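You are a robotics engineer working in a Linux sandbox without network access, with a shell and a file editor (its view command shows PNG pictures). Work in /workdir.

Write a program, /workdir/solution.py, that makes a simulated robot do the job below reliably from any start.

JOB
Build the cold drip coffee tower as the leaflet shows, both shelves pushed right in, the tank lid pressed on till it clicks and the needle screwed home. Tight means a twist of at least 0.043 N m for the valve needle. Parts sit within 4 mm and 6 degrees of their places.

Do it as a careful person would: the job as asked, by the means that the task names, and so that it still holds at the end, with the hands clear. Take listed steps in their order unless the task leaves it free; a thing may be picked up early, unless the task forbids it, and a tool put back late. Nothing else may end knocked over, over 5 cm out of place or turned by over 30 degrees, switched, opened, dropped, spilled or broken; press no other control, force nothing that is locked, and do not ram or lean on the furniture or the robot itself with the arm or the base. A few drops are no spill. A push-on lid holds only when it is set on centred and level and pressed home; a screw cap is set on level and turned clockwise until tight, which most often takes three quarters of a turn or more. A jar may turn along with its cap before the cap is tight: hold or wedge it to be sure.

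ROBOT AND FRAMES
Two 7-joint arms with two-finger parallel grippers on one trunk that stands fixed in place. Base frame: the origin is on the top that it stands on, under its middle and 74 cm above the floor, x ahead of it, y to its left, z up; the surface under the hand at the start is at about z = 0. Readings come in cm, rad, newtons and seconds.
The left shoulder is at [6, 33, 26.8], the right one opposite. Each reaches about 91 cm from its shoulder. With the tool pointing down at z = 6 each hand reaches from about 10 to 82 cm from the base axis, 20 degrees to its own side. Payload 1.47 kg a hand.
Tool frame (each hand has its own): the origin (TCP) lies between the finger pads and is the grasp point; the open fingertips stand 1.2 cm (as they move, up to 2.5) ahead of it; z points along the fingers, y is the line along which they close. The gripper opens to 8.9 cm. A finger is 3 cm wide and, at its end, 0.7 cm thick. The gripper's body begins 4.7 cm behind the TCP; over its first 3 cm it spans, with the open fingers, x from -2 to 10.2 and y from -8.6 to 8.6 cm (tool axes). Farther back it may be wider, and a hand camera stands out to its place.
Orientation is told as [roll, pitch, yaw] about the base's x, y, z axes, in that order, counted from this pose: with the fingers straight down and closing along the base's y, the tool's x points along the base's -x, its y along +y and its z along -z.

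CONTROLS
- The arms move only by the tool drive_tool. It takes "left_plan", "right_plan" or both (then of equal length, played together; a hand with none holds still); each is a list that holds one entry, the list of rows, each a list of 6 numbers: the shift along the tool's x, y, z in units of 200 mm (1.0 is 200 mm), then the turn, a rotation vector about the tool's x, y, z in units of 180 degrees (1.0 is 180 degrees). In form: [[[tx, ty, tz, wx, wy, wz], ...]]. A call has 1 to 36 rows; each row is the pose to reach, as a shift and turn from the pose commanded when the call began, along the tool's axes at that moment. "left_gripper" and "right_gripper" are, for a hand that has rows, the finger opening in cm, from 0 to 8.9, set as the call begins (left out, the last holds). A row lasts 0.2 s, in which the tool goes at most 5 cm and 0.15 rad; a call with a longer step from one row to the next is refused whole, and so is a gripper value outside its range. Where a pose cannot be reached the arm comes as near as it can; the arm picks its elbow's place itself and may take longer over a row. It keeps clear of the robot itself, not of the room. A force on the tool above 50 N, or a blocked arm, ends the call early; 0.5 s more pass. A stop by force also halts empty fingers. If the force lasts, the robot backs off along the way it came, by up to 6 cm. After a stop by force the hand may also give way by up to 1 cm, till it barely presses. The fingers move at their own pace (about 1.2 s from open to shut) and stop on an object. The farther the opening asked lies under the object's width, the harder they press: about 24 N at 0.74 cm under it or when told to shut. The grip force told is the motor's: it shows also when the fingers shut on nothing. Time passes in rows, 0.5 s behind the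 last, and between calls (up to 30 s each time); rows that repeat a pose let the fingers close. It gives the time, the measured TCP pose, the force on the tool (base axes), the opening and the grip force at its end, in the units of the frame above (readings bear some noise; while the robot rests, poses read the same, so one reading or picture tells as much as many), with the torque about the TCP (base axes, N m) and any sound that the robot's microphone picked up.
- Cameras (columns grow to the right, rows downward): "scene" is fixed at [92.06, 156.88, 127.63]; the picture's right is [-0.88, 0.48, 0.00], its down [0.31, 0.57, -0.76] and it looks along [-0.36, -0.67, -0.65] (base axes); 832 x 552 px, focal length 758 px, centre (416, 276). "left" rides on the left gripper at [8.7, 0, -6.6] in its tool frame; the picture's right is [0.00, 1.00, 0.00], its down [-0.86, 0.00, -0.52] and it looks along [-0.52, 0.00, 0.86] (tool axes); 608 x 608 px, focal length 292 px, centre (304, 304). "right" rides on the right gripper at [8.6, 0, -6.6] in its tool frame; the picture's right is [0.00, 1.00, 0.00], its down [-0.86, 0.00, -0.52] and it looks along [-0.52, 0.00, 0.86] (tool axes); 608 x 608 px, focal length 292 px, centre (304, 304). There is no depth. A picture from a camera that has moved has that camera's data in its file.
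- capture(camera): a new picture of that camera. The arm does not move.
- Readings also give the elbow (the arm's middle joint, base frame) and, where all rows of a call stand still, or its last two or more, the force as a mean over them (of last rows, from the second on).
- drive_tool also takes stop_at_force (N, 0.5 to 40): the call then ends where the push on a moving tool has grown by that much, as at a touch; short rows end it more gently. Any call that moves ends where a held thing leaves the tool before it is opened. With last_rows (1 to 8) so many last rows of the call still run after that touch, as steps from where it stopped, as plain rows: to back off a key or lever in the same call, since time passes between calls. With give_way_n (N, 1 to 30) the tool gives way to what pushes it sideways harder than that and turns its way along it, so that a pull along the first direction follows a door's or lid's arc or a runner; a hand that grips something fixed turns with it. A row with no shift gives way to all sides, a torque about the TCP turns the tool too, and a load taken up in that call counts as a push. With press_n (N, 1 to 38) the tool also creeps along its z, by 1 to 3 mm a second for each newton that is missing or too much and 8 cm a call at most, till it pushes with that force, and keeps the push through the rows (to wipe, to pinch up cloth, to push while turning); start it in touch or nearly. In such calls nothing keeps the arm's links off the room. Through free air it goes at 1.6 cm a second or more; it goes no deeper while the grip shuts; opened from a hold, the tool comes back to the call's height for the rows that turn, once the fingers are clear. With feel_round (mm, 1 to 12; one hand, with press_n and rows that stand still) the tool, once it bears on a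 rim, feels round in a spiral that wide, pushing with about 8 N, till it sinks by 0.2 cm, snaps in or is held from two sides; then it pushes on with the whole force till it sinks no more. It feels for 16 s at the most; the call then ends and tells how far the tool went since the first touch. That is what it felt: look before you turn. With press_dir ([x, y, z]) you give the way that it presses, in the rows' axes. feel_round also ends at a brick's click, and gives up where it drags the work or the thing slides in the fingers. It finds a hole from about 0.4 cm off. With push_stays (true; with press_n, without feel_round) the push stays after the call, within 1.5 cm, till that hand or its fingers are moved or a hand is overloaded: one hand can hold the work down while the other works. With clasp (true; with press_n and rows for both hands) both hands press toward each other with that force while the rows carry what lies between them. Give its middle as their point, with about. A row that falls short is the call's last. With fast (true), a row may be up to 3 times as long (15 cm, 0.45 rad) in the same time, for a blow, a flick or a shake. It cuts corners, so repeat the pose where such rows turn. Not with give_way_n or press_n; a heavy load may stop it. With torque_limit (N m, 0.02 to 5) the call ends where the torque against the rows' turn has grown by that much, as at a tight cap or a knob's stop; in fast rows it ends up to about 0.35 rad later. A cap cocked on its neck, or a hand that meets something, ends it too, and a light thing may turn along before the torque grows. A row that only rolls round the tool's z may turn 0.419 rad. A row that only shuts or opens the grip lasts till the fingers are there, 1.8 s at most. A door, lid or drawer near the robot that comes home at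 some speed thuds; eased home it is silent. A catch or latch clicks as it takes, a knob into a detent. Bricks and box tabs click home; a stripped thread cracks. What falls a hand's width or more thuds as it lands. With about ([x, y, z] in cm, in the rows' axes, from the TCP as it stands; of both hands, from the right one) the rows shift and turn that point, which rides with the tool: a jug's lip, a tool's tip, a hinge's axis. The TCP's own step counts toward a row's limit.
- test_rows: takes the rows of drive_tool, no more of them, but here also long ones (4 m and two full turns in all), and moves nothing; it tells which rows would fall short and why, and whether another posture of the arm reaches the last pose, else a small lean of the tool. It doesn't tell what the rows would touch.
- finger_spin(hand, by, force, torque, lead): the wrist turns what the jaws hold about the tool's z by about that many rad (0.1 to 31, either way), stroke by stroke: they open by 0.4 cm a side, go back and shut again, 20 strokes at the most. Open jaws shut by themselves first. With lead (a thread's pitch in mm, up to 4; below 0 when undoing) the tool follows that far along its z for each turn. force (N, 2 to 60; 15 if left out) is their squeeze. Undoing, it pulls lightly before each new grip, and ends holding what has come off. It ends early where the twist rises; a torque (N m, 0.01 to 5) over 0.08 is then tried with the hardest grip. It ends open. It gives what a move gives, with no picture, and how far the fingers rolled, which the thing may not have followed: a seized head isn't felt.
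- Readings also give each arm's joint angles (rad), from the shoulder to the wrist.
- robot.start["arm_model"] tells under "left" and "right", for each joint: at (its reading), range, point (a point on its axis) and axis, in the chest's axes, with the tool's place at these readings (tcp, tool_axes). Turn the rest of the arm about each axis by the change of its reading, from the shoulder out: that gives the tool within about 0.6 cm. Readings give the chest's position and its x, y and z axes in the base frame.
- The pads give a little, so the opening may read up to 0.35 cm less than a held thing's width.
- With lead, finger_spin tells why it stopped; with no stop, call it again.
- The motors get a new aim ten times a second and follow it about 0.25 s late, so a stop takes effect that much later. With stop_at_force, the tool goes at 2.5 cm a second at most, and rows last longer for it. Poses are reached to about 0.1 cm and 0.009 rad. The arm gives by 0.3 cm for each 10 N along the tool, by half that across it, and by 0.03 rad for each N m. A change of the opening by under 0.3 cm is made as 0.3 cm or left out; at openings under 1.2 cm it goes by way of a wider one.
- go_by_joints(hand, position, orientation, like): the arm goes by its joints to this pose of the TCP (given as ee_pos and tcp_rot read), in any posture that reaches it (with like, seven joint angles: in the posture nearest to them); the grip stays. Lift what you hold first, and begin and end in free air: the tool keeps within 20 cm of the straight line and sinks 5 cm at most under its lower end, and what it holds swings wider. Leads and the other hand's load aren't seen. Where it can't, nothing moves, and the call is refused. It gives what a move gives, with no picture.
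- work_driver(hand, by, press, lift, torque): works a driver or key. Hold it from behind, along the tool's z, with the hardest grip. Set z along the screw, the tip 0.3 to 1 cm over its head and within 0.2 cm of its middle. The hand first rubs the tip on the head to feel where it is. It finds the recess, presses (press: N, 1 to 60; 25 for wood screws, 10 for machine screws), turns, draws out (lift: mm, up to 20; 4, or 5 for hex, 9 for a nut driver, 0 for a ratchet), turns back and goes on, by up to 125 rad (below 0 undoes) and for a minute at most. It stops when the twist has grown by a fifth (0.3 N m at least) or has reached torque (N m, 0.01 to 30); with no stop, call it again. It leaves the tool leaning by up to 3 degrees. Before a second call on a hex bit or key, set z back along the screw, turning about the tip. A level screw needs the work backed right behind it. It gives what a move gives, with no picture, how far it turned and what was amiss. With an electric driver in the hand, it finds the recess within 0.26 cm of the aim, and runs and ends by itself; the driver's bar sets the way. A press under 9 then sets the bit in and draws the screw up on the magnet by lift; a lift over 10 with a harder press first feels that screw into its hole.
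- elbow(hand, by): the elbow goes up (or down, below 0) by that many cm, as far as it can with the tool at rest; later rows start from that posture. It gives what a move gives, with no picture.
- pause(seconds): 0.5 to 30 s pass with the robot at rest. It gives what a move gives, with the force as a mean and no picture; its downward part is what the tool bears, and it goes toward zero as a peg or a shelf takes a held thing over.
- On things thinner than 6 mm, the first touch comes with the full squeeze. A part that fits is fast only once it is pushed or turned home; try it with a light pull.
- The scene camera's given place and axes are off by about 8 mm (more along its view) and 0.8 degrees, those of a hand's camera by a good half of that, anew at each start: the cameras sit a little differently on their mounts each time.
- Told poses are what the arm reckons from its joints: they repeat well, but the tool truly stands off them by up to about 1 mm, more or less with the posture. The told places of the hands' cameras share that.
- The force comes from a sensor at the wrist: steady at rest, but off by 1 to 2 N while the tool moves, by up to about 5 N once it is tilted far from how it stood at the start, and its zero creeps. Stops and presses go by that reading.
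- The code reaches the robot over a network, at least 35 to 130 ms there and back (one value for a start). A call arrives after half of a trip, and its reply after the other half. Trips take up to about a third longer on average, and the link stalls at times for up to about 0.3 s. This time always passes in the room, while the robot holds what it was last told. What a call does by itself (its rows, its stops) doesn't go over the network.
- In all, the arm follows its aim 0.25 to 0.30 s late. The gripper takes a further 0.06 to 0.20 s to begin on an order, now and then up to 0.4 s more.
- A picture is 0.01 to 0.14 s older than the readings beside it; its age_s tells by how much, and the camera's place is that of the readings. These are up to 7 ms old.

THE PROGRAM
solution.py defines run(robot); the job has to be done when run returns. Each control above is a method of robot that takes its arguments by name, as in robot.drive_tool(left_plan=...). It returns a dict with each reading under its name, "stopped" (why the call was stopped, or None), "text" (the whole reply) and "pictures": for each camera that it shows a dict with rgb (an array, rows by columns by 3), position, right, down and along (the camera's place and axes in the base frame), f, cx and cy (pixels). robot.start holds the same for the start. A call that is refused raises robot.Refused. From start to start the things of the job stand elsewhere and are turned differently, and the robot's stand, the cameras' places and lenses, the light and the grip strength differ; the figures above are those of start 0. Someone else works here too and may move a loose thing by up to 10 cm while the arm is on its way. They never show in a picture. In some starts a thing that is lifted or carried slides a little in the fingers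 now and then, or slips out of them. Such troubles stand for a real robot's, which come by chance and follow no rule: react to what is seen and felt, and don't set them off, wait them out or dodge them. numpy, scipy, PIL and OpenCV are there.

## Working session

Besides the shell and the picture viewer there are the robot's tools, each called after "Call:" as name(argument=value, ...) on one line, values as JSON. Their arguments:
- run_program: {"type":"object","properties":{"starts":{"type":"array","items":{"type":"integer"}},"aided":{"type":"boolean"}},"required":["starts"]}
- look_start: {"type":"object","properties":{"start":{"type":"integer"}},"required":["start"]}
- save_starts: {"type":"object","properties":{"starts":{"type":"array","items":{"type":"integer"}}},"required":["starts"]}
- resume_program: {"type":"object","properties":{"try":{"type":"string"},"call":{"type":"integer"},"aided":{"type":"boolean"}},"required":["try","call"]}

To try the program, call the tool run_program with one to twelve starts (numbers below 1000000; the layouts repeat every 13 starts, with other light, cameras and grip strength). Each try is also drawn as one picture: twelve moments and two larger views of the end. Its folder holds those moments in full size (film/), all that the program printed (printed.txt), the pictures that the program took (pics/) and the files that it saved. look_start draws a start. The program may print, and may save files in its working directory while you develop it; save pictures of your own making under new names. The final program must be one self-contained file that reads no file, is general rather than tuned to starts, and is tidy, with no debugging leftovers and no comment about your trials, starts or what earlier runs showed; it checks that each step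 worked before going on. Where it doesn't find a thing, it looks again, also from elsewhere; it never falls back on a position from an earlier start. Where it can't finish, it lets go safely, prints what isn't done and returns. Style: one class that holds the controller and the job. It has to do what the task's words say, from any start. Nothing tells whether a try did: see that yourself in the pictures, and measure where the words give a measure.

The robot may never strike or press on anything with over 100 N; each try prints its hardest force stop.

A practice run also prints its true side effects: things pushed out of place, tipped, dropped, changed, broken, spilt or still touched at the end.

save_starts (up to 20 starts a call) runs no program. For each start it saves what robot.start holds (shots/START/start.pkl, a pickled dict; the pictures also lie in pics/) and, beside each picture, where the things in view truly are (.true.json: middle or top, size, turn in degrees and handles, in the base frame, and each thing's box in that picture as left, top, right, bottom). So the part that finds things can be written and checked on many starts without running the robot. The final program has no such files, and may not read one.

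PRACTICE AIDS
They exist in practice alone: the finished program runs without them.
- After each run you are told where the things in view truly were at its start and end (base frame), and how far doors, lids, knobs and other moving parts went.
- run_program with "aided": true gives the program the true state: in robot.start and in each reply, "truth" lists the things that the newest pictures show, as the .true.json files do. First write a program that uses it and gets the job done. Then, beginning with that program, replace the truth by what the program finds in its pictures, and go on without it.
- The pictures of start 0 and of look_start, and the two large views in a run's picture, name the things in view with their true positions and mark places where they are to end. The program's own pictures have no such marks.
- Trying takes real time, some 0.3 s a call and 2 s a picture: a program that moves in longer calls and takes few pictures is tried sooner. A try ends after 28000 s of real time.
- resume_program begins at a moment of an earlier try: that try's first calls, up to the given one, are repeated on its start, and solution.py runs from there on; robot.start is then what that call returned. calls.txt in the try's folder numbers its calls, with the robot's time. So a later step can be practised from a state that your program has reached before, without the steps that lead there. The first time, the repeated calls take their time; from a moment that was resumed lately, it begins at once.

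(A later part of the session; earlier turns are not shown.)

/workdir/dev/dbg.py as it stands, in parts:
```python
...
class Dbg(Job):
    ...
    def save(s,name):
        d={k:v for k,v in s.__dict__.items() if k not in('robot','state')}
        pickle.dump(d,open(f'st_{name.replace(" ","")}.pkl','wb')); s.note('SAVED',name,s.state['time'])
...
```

Call:
run_program(starts=[169,170,171,172,173,174,175])

```text
start 169: the program ran to its end; ended at 1155 s after 646 calls; force stops 0; side effects: none; picture: runs/083_start169/film.png
truly, at the start (base frame, cm): slate base middle [20.0, 25.8, 1.3], turned -92.0 degrees; slotted upright middle [28.9, 1.5, 12.8], turned 91.0 degrees; slotted shelf middle [48.6, 20.1, 0.5], turned -153.0 degrees; slotted upright middle [28.8, 7.0, 12.8], turned 91.0 degrees; slotted shelf middle [40.3, -15.5, 0.5], turned 134.0 degrees; coffee carafe middle [35.1, 24.4, 3.6], turned 93.0 degrees; funnel ring middle [33.9, 42.3, 0.9], turned -41.0 degrees; rubber collar middle [56.6, 40.7, 0.9], turned 6.0 degrees; brew glass middle [26.8, 70.4, 3.1], turned -81.0 degrees; coffee basket middle [30.4, 55.8, 2.0], turned 59.0 degrees; shower plate middle [43.4, 39.7, 1.2], turned -79.0 degrees; drip nozzle middle [46.0, 47.5, 1.2], turned 154.0 degrees; water tank middle [46.4, 72.7, 3.6], turned 1.0 degrees; tank lid middle [49.7, 60.0, 0.8], turned -100.0 degrees; valve needle middle [11.7, 11.0, 0.8], turned -144.0 degrees; parts block middle [28.8, 7.0, 2.3], turned 91.0 degrees
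truly, at the end (base frame, cm): slate base middle [34.7, 26.6, 1.3], turned -90.0 degrees; slotted upright middle [34.6, 21.4, 13.2], turned 89.0 degrees; slotted shelf middle [36.3, 26.6, 11.1], turned 89.0 degrees; slotted upright middle [34.7, 31.8, 13.2], turned 89.0 degrees; slotted shelf middle [36.3, 26.6, 22.7], turned 89.0 degrees; coffee carafe middle [34.6, 26.7, 4.4], turned 123.0 degrees; funnel ring middle [34.7, 26.7, 8.2], turned -128.0 degrees; rubber collar middle [34.7, 26.7, 11.7], turned -55.0 degrees; brew glass middle [34.7, 26.7, 14.0], turned -171.0 degrees; coffee basket middle [34.7, 26.7, 16.1], turned -2.0 degrees; shower plate middle [34.6, 26.7, 18.7], turned -109.0 degrees; drip nozzle middle [34.6, 26.6, 23.2], turned -141.0 degrees; water tank middle [34.7, 26.5, 26.8], turned 107.0 degrees; tank lid middle [34.7, 26.5, 30.6], turned 34.0 degrees; valve needle middle [34.7, 26.5, 28.7], turned 85.0 degrees; leaflet middle [3.4, 63.4, 13.3], turned 97.0 degrees
The tower is built.

start 170: the program ran to its end; ended at 1128 s after 652 calls; force stops 0; side effects: none; picture: runs/083_start170/film.png
truly, at the start (base frame, cm): slate base middle [24.9, 31.5, 1.3], turned 25.0 degrees; slotted upright middle [21.5, -4.2, 12.8], turned 94.0 degrees; slotted shelf middle [37.5, 10.2, 0.5], turned 79.0 degrees; slotted upright middle [21.1, 1.3, 12.8], turned 94.0 degrees; slotted shelf middle [39.8, -12.3, 0.5], turned 145.0 degrees; coffee carafe middle [42.0, 47.2, 3.6], turned -91.0 degrees; funnel ring middle [54.2, 8.1, 0.9], turned -158.0 degrees; rubber collar middle [53.0, 56.1, 0.9], turned 90.0 degrees; brew glass middle [25.2, 47.5, 3.1], turned 45.0 degrees; coffee basket middle [50.2, 23.9, 2.0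], turned -178.0 degrees; shower plate middle [50.5, 65.0, 1.2], turned -103.0 degrees; drip nozzle middle [47.2, 39.7, 1.2], turned -88.0 degrees; water tank middle [27.9, 69.9, 3.6], turned 172.0 degrees; tank lid middle [39.4, 64.2, 0.8], turned -151.0 degrees; valve needle middle [23.9, 17.3, 0.8], turned 4.0 degrees; parts block middle [21.1, 1.3, 2.3], turned 94.0 degrees
truly, at the end (base frame, cm): slate base middle [36.8, 30.0, 1.3], turned 25.0 degrees; slotted upright middle [32.1, 27.8, 13.2], turned 25.0 degrees; slotted shelf middle [37.5, 28.6, 11.1], turned 25.0 degrees; slotted upright middle [41.5, 32.2, 13.2], turned 25.0 degrees; slotted shelf middle [37.5, 28.6, 22.7], turned 25.0 degrees; coffee carafe middle [36.8, 30.0, 4.4], turned -126.0 degrees; funnel ring middle [36.8, 30.0, 8.2], turned -134.0 degrees; rubber collar middle [36.8, 30.1, 11.7], turned -1.0 degrees; brew glass middle [36.7, 30.1, 14.0], turned 72.0 degrees; coffee basket middle [36.8, 30.1, 16.1], turned 117.0 degrees; shower plate middle [36.8, 30.2, 18.7], turned -17.0 degrees; drip nozzle middle [36.9, 30.1, 23.2], turned 118.0 degrees; water tank middle [36.9, 30.2, 26.8], turned -118.0 degrees; tank lid middle [36.9, 30.2, 30.6], turned 7.0 degrees; valve needle middle [36.9, 30.2, 28.7], turned -62.0 degrees; leaflet middle [9.1, 66.0, 13.3], turned 90.0 degrees
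The tower is built.

start 171: the program ran to its end; ended at 1031 s after 591 calls; force stops 0; side effects: none; picture: runs/083_start171/film.png
truly, at the start (base frame, cm): slate base middle [30.6, 20.1, 1.3], turned 2.0 degrees; slotted upright middle [29.4, -2.9, 12.8], turned 110.0 degrees; slotted shelf middle [49.6, 17.3, 0.5], turned 8.0 degrees; slotted upright middle [27.6, 2.3, 12.8], turned 110.0 degrees; slotted shelf middle [51.4, -6.6, 0.5], turned 118.0 degrees; coffee carafe middle [39.0, 75.4, 3.6], turned 79.0 degrees; funnel ring middle [39.4, 47.5, 0.9], turned 169.0 degrees; rubber collar middle [51.3, 42.2, 0.9], turned 56.0 degrees; brew glass middle [47.1, 30.3, 3.1], turned 164.0 degrees; coffee basket middle [26.7, 33.0, 2.0], turned -71.0 degrees; shower plate middle [41.1, 39.5, 1.2], turned -30.0 degrees; drip nozzle middle [55.6, 30.1, 1.2], turned -18.0 degrees; water tank middle [30.2, 58.6, 3.6], turned 75.0 degrees; tank lid middle [52.7, 65.9, 0.8], turned -63.0 degrees; valve needle middle [36.5, 30.6, 0.8], turned 2.0 degrees; parts block middle [27.6, 2.3, 2.3], turned 110.0 degrees
truly, at the end (base frame, cm): slate base middle [30.6, 20.1, 1.3], turned 2.0 degrees; slotted upright middle [25.4, 20.0, 13.2], turned 2.0 degrees; slotted shelf middle [30.7, 18.6, 11.1], turned 2.0 degrees; slotted upright middle [35.8, 20.3, 13.2], turned 2.0 degrees; slotted shelf middle [30.7, 18.6, 22.7], turned 2.0 degrees; coffee carafe middle [30.7, 20.2, 4.4], turned -9.0 degrees; funnel ring middle [30.7, 20.2, 8.2], turned 142.0 degrees; rubber collar middle [30.7, 20.2, 11.7], turned -94.0 degrees; brew glass middle [30.6, 20.3, 14.0], turned 106.0 degrees; coffee basket middle [30.7, 20.3, 16.1], turned 80.0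 degrees; shower plate middle [30.6, 20.3, 18.7], turned -88.0 degrees; drip nozzle middle [30.7, 20.2, 23.2], turned -171.0 degrees; water tank middle [30.7, 20.3, 26.8], turned 99.0 degrees; tank lid middle [30.7, 20.3, 30.6], turned -40.0 degrees; valve needle middle [30.7, 20.3, 28.7], turned -178.0 degrees; leaflet middle [11.0, 64.6, 13.3], turned 84.0 degrees
basket: there is no room for the hand
The tower is built.

start 172: the program ran to its end; ended at 1259 s after 714 calls; force stops 0; side effects: none; picture: runs/083_start172/film.png
truly, at the start (base frame, cm): slate base middle [24.1, 24.6, 1.3], turned 40.0 degrees; slotted upright middle [19.3, -3.9, 12.8], turned 69.0 degrees; slotted shelf middle [48.3, 13.9, 0.5], turned 8.0 degrees; slotted upright middle [21.3, 1.2, 12.8], turned 69.0 degrees; slotted shelf middle [35.2, -16.5, 0.5], turned 163.0 degrees; coffee carafe middle [30.4, 43.7, 3.6], turned -33.0 degrees; funnel ring middle [46.8, 40.3, 0.9], turned 170.0 degrees; rubber collar middle [40.2, 56.0, 0.9], turned -9.0 degrees; brew glass middle [53.5, 51.8, 3.1], turned -137.0 degrees; coffee basket middle [25.1, 54.2, 2.0], turned -32.0 degrees; shower plate middle [42.5, 23.9, 1.2], turned 1.0 degrees; drip nozzle middle [40.3, 64.4, 1.2], turned -174.0 degrees; water tank middle [27.5, 65.5, 3.6], turned -89.0 degrees; tank lid middle [54.9, 64.6, 0.8], turned -177.0 degrees; valve needle middle [20.4, 41.7, 0.8], turned 144.0 degrees; parts block middle [21.3, 1.2, 2.3], turned 69.0 degrees
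truly, at the end (base frame, cm): slate base middle [39.0, 29.0, 1.3], turned 40.0 degrees; slotted upright middle [34.9, 25.7, 13.2], turned 40.0 degrees; slotted shelf middle [40.0, 27.8, 22.7], turned 40.0 degrees; slotted upright middle [42.9, 32.4, 13.2], turned 40.0 degrees; slotted shelf middle [39.9, 27.8, 11.1], turned 40.0 degrees; coffee carafe middle [39.0, 29.0, 4.4], turned -84.0 degrees; funnel ring middle [39.0, 29.1, 8.2], turned 180.0 degrees; rubber collar middle [38.8, 29.0, 11.7], turned -88.0 degrees; brew glass middle [38.8, 29.0, 14.0], turned -157.0 degrees; coffee basket middle [38.8, 29.0, 16.1], turned -82.0 degrees; shower plate middle [38.7, 29.0, 18.7], turned 10.0 degrees; drip nozzle middle [39.0, 29.1, 23.2], turned 15.0 degrees; water tank middle [38.9, 29.2, 26.8], turned 52.0 degrees; tank lid middle [38.9, 29.2, 30.6], turned -42.0 degrees; valve needle middle [38.9, 29.2, 28.7], turned -158.0 degrees; leaflet middle [3.9, 64.3, 13.3], turned 83.0 degrees
needle: it does not go in
needle: it does not go in
The tower is built.

start 173: the program ran to its end; ended at 408 s after 242 calls; force stops 0; side effects: none; picture: runs/083_start173/film.png
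truly, at the start (base frame, cm): slate base middle [36.2, 22.2, 1.3], turned -105.0 degrees; slotted upright middle [20.9, -0.3, 12.8], turned 29.0 degrees; slotted shelf middle [46.8, -0.9, 0.5], turned 128.0 degrees; slotted upright middle [25.7, 2.4, 12.8], turned 29.0 degrees; slotted shelf middle [11.7, -18.4, 0.5], turned -84.0 degrees; coffee carafe middle [65.1, 24.2, 3.6], turned 122.0 degrees; funnel ring middle [60.4, 30.9, 0.9], turned 132.0 degrees; rubber collar middle [60.0, 16.5, 0.9], turned 101.0 degrees; brew glass middle [48.7, 37.1, 3.1], turned -32.0 degrees; coffee basket middle [51.5, 28.0, 2.0], turned 41.0 degrees; shower plate middle [55.1, 6.1, 1.2], turned -46.0 degrees; drip nozzle middle [72.7, 40.1, 1.2], turned -119.0 degrees; water tank middle [57.4, 42.7, 3.6], turned 177.0 degrees; tank lid middle [75.8, 29.8, 0.8], turned 19.0 degrees; valve needle middle [32.8, -11.1, 0.8], turned -137.0 degrees; leaflet middle [38.9, 64.6, 13.3], turned 34.0 degrees
truly, at the end (base frame, cm): slate base middle [36.2, 22.2, 1.3], turned -105.0 degrees; slotted upright middle [34.9, 17.2, 13.2], turned 75.0 degrees; slotted shelf middle [53.6, 9.2, 1.1], turned 96.0 degrees; slotted upright middle [37.5, 27.2, 13.2], turned 75.0 degrees; slotted shelf middle [11.7, -18.4, 0.5], turned -84.0 degrees; coffee carafe middle [36.2, 22.2, 4.4], turned 108.0 degrees; funnel ring middle [36.2, 22.3, 8.2], turned 87.0 degrees; rubber collar middle [60.0, 16.5, 0.9], turned 101.0 degrees; brew glass middle [48.7, 37.1, 3.1], turned -32.0 degrees; coffee basket middle [51.5, 28.0, 2.0], turned 41.0 degrees; shower plate middle [57.5, 5.6, 1.5], turned -47.0 degrees; drip nozzle middle [72.7, 40.1, 1.2], turned -119.0 degrees; water tank middle [57.4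, 42.7, 3.6], turned 177.0 degrees; tank lid middle [75.8, 29.8, 0.8], turned 19.0 degrees; valve needle middle [32.8, -11.1, 0.8], turned -137.0 degrees; leaflet middle [38.9, 64.6, 13.3], turned 34.0 degrees
lower shelf: it slipped out of the fingers
lower shelf: there is no room for the hand
lower shelf: there is no room for the hand
lower shelf: there is no room for the hand
lower shelf: there is no room for the hand
lower shelf: there is no room for the hand
lower shelf: there is no room for the hand
lower shelf: there is no room for the hand
lower shelf: there is no room for the hand
lower shelf: there is no room for the hand
lower shelf: there is no room for the hand
lower shelf: there is no room for the hand
lower shelf: there is no room for the hand
lower shelf: there is no room for the hand
lower shelf: there is no room for the hand
lower shelf: there is no room for the hand
lower shelf: there is no room for the hand
lower shelf: there is no room for the hand
Not finished: the lower shelf is not in its place. Parts not in place: lower shelf, collar, glass, basket, plate, upper shelf, nozzle, tank, lid, needle.

start 174: the program ran to its end; ended at 1092 s after 612 calls; force stops 0; side effects: none; picture: runs/083_start174/film.png
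truly, at the start (base frame, cm): slate base middle [37.0, 19.4, 1.3], turned 48.0 degrees; slotted upright middle [8.2, 7.1, 12.8], turned 15.0 degrees; slotted shelf middle [42.5, 0.4, 0.5], turned 120.0 degrees; slotted upright middle [13.5, 8.5, 12.8], turned 15.0 degrees; slotted shelf middle [25.7, -11.2, 0.5], turned -133.0 degrees; coffee carafe middle [51.1, 35.5, 3.6], turned 137.0 degrees; funnel ring middle [48.4, 12.4, 0.9], turned -51.0 degrees; rubber collar middle [22.4, 27.2, 0.9], turned 14.0 degrees; brew glass middle [60.2, 14.7, 3.1], turned 30.0 degrees; coffee basket middle [61.1, 27.8, 2.0], turned -34.0 degrees; shower plate middle [71.8, 24.5, 1.2], turned -67.0 degrees; drip nozzle middle [52.2, 24.6, 1.2], turned -46.0 degrees; water tank middle [55.7, 49.6, 3.6], turned -139.0 degrees; tank lid middle [73.6, 36.6, 0.8], turned 77.0 degrees; valve needle middle [16.6, -5.2, 0.8], turned 116.0 degrees; leaflet middle [43.2, 63.6, 13.3], turned 43.0 degrees
truly, at the end (base frame, cm): slate base middle [37.0, 19.4, 1.3], turned 48.0 degrees; slotted upright middle [33.5, 15.6, 13.2], turned 48.0 degrees; slotted shelf middle [38.1, 18.4, 22.7], turned 48.0 degrees; slotted upright middle [40.5, 23.3, 13.2], turned 48.0 degrees; slotted shelf middle [38.1, 18.4, 11.1], turned 48.0 degrees; coffee carafe middle [36.9, 19.5, 4.4], turned 97.0 degrees; funnel ring middle [37.0, 19.5, 8.2], turned -32.0 degrees; rubber collar middle [36.9, 19.5, 11.7], turned 62.0 degrees; brew glass middle [36.9, 19.6, 14.0], turned -13.0 degrees; coffee basket middle [36.9, 19.5, 16.1], turned -137.0 degrees; shower plate middle [37.0, 19.5, 18.7], turned -51.0 degrees; drip nozzle middle [37.0, 19.4, 23.2], turned 128.0 degrees; water tank middle [37.0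, 19.4, 26.8], turned 51.0 degrees; tank lid middle [37.0, 19.4, 30.6], turned -93.0 degrees; valve needle middle [37.0, 19.4, 28.7], turned -35.0 degrees; leaflet middle [43.2, 63.6, 13.3], turned 43.0 degrees
The tower is built.

start 175: the program ran to its end; ended at 1333 s after 753 calls; force stops 0; side effects: none; picture: runs/083_start175/film.png
truly, at the start (base frame, cm): slate base middle [22.2, -23.7, 1.3], turned -84.0 degrees; slotted upright middle [28.3, 10.7, 12.8], turned -61.0 degrees; slotted shelf middle [4.4, -18.2, 0.5], turned -86.0 degrees; slotted upright middle [31.0, 5.9, 12.8], turned -61.0 degrees; slotted shelf middle [11.3, 19.2, 0.5], turned -149.0 degrees; coffee carafe middle [4.2, -58.2, 3.6], turned 19.0 degrees; funnel ring middle [38.8, -24.6, 0.9], turned 72.0 degrees; rubber collar middle [18.9, -39.2, 0.9], turned 96.0 degrees; brew glass middle [33.9, -58.9, 3.1], turned 10.0 degrees; coffee basket middle [37.0, -43.9, 2.0], turned 46.0 degrees; shower plate middle [0.0, -46.4, 1.2], turned -73.0 degrees; drip nozzle middle [16.5, -48.1, 1.2], turned 74.0 degrees; water tank middle [21.5, -63.1, 3.6], turned 31.0 degrees; tank lid middle [18.7, -73.5, 0.8], turned 151.0 degrees; valve needle middle [16.1, 4.0, 0.8], turned -83.0 degrees; parts block middle [31.0, 5.9, 2.3], turned -61.0 degrees
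truly, at the end (base frame, cm): slate base middle [28.3, -14.5, 1.3], turned -84.0 degrees; slotted upright middle [28.8, -19.7, 13.2], turned 96.0 degrees; slotted shelf middle [29.8, -14.3, 11.1], turned 96.0 degrees; slotted upright middle [27.7, -9.3, 13.2], turned 96.0 degrees; slotted shelf middle [29.8, -14.3, 22.7], turned 96.0 degrees; coffee carafe middle [28.3, -14.5, 4.4], turned -155.0 degrees; funnel ring middle [28.3, -14.5, 8.2], turned 108.0 degrees; rubber collar middle [28.2, -14.4, 11.7], turned -18.0 degrees; coffee basket middle [28.2, -14.3, 16.1], turned 112.0 degrees; drip nozzle middle [28.2, -14.4, 23.2], turned -163.0 degrees; water tank middle [28.2, -14.5, 26.8], turned -64.0 degrees; tank lid middle [28.2, -14.5, 30.7], turned 88.0 degrees; valve needle middle [28.2, -14.5, 28.8], turned 63.0 degrees; leaflet middle [56.4, -40.6, 13.3], turned -95.0 degrees
first upright: no free posture reaches there
first upright: no free posture reaches there
collar: it needs another grip
upper shelf: it needs another grip
upper shelf: it slipped out of the fingers
The tower is built.
```

```bash
cd /workdir && cmp solution.py dev/built_082.py && echo same && ls runs/083_start173/film runs/083_start173/pics | head -150 | tr '\n' ' '
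```

```text
same
runs/083_start173/film: 00_0s.png 01_18s.png 02_35s.png 03_58s.png 04_95s.png 05_117s.png 06_150s.png 07_179s.png 08_226s.png 09_282s.png 10_331s.png 11_408s.png  runs/083_start173/pics: 000_left.json 000_left.png 000_right.json 000_right.png 000_scene.json 000_scene.png 001_scene.json 001_scene.png 011_left.json 011_left.png 017_right.json 017_right.png 025_left.json 025_left.png 029_left.json 029_left.png 031_left.json 031_left.png 036_left.json 036_left.png 042_left.json 042_left.png 047_left.json 047_left.png 050_left.json 050_left.png 054_left.json 054_left.png 059_left.json 059_left.png 063_left.json 063_left.png 068_left.json 068_left.png 072_left.json 072_left.png 077_left.json 077_left.png 081_left.json 081_left.png 088_left.json 088_left.png 101_left.json 101_left.png 106_left.json 106_left.png 109_left.json 109_left.png 115_left.json 115_left.png 128_left.json 128_left.png 135_left.json 135_left.png 145_left.json 145_left.png 156_left.json 156_left.png 162_left.json 162_left.png 172_left.json 172_left.png 183_left.json 183_left.png 188_left.json 188_left.png 192_left.json 192_left.png 199_left.json 199_left.png 203_left.json 203_left.png 214_left.json 214_left.png 217_left.json 217_left.png 228_left.json 228_left.png 232_left.json 232_left.png 242_left.json 242_left.png 246_left.json 246_left.png 257_left.json 257_left.png 260_left.json 260_left.png 271_left.json 271_left.png 274_left.json 274_left.png 
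```

View /workdir/runs/083_start173/film.png

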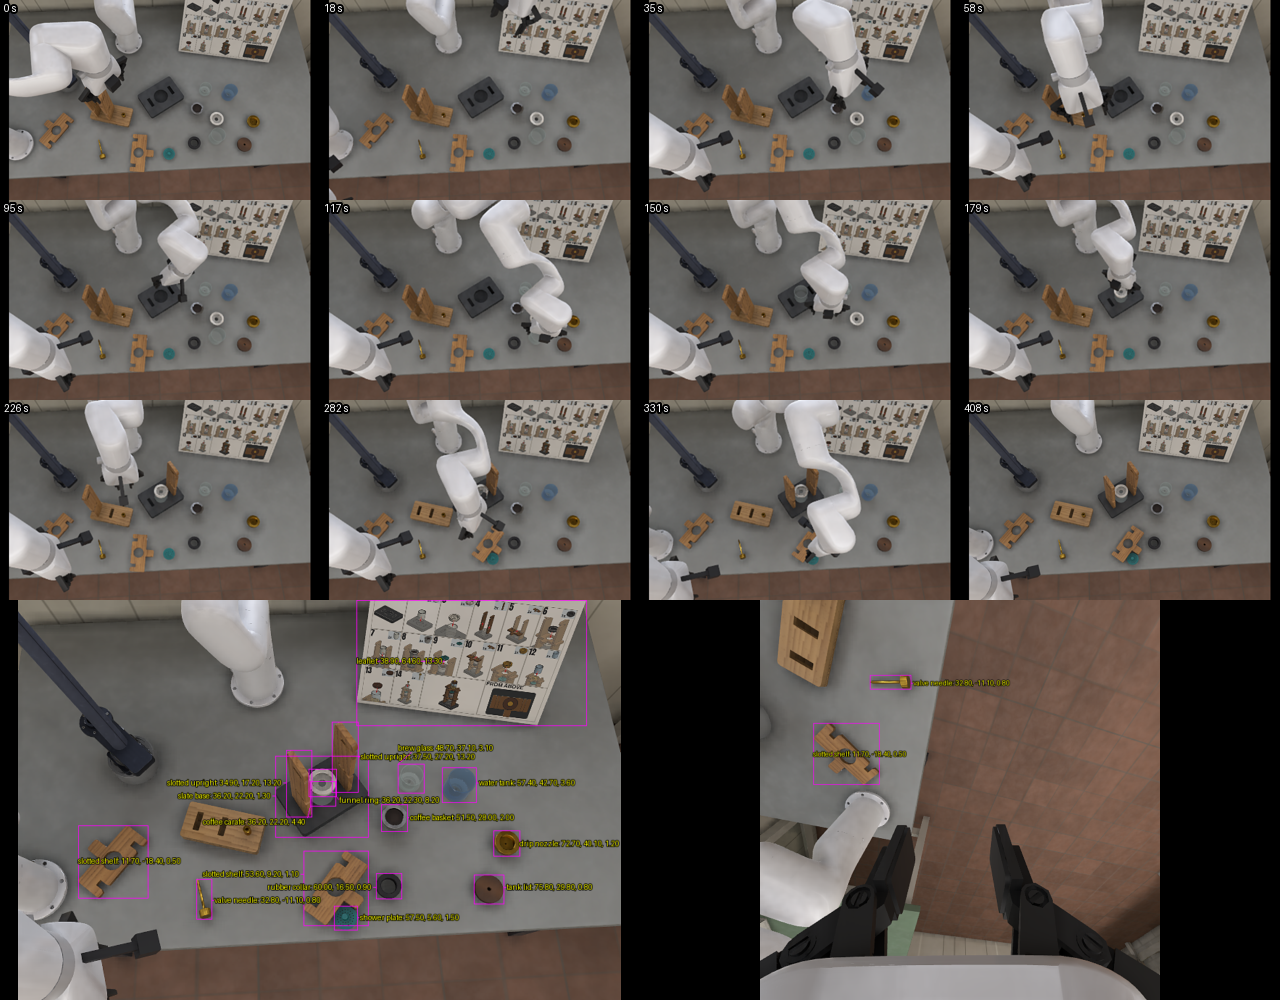

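```bash
cd /workdir && python3 -c "
from PIL import Image
ims=[Image.open('runs/083_start173/pics/%s_left.png'%n).convert('RGB') for n in ('188','203','217','232','246','274')]
W=Image.new('RGB',(608*3,608*2))
for i,m in enumerate(ims): W.paste(m,(608*(i%3),608*(i//3)))
W.save('/tmp/m173.png')"; sed -n 150,290p runs/083_start173/calls.txt | cut -c1-150 | head -80
```

```text
150 253.4 s drive_tool
151 254.7 s drive_tool
152 255.9 s drive_tool
153 256.0 s capture
154 257.6 s drive_tool
155 260.2 s go_by_joints
156 261.5 s go_by_joints
157 262.9 s go_by_joints
158 262.9 s capture
159 264.3 s drive_tool
160 267.0 s drive_tool
161 267.1 s capture
162 269.0 s drive_tool
163 271.1 s drive_tool
164 273.3 s drive_tool
165 275.3 s go_by_joints
166 277.4 s drive_tool
167 279.1 s go_by_joints
168 279.2 s capture
169 282.0 s go_by_joints
170 283.9 s go_by_joints
171 283.9 s capture
172 287.2 s drive_tool
173 289.3 s go_by_joints
174 291.2 s go_by_joints
175 292.7 s drive_tool
176 295.1 s go_by_joints
177 296.0 s drive_tool
178 297.4 s drive_tool
179 300.0 s go_by_joints
180 301.6 s go_by_joints
181 301.6 s capture
182 305.6 s go_by_joints
183 307.5 s go_by_joints
184 307.6 s capture
185 310.7 s drive_tool
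186 313.2 s go_by_joints
187 314.8 s go_by_joints
188 315.6 s drive_tool
189 317.9 s go_by_joints
190 319.6 s drive_tool
191 321.0 s drive_tool
192 322.8 s go_by_joints
193 325.1 s go_by_joints
194 325.2 s capture
195 328.1 s go_by_joints
196 330.6 s go_by_joints
197 330.7 s capture
198 333.9 s drive_tool
199 336.6 s go_by_joints
200 339.1 s go_by_joints
201 339.9 s drive_tool
202 341.3 s go_by_joints
203 342.1 s drive_tool
204 343.6 s drive_tool
205 345.5 s go_by_joints
206 347.7 s go_by_joints
207 347.8 s capture
208 351.5 s go_by_joints
209 353.1 s go_by_joints
210 353.2 s capture
211 356.6 s drive_tool
212 358.4 s go_by_joints
213 361.0 s go_by_joints
214 361.8 s drive_tool
215 363.2 s go_by_joints
216 364.8 s drive_tool
217 366.5 s drive_tool
218 368.1 s go_by_joints
219 370.4 s go_by_joints
220 370.5 s capture
221 373.4 s go_by_joints
222 375.8 s go_by_joints
223 375.9 s capture
224 379.0 s drive_tool
225 381.0 s go_by_joints
226 382.7 s go_by_joints
227 383.5 s drive_tool
228 384.9 s go_by_joints
229 385.7 s drive_tool
```

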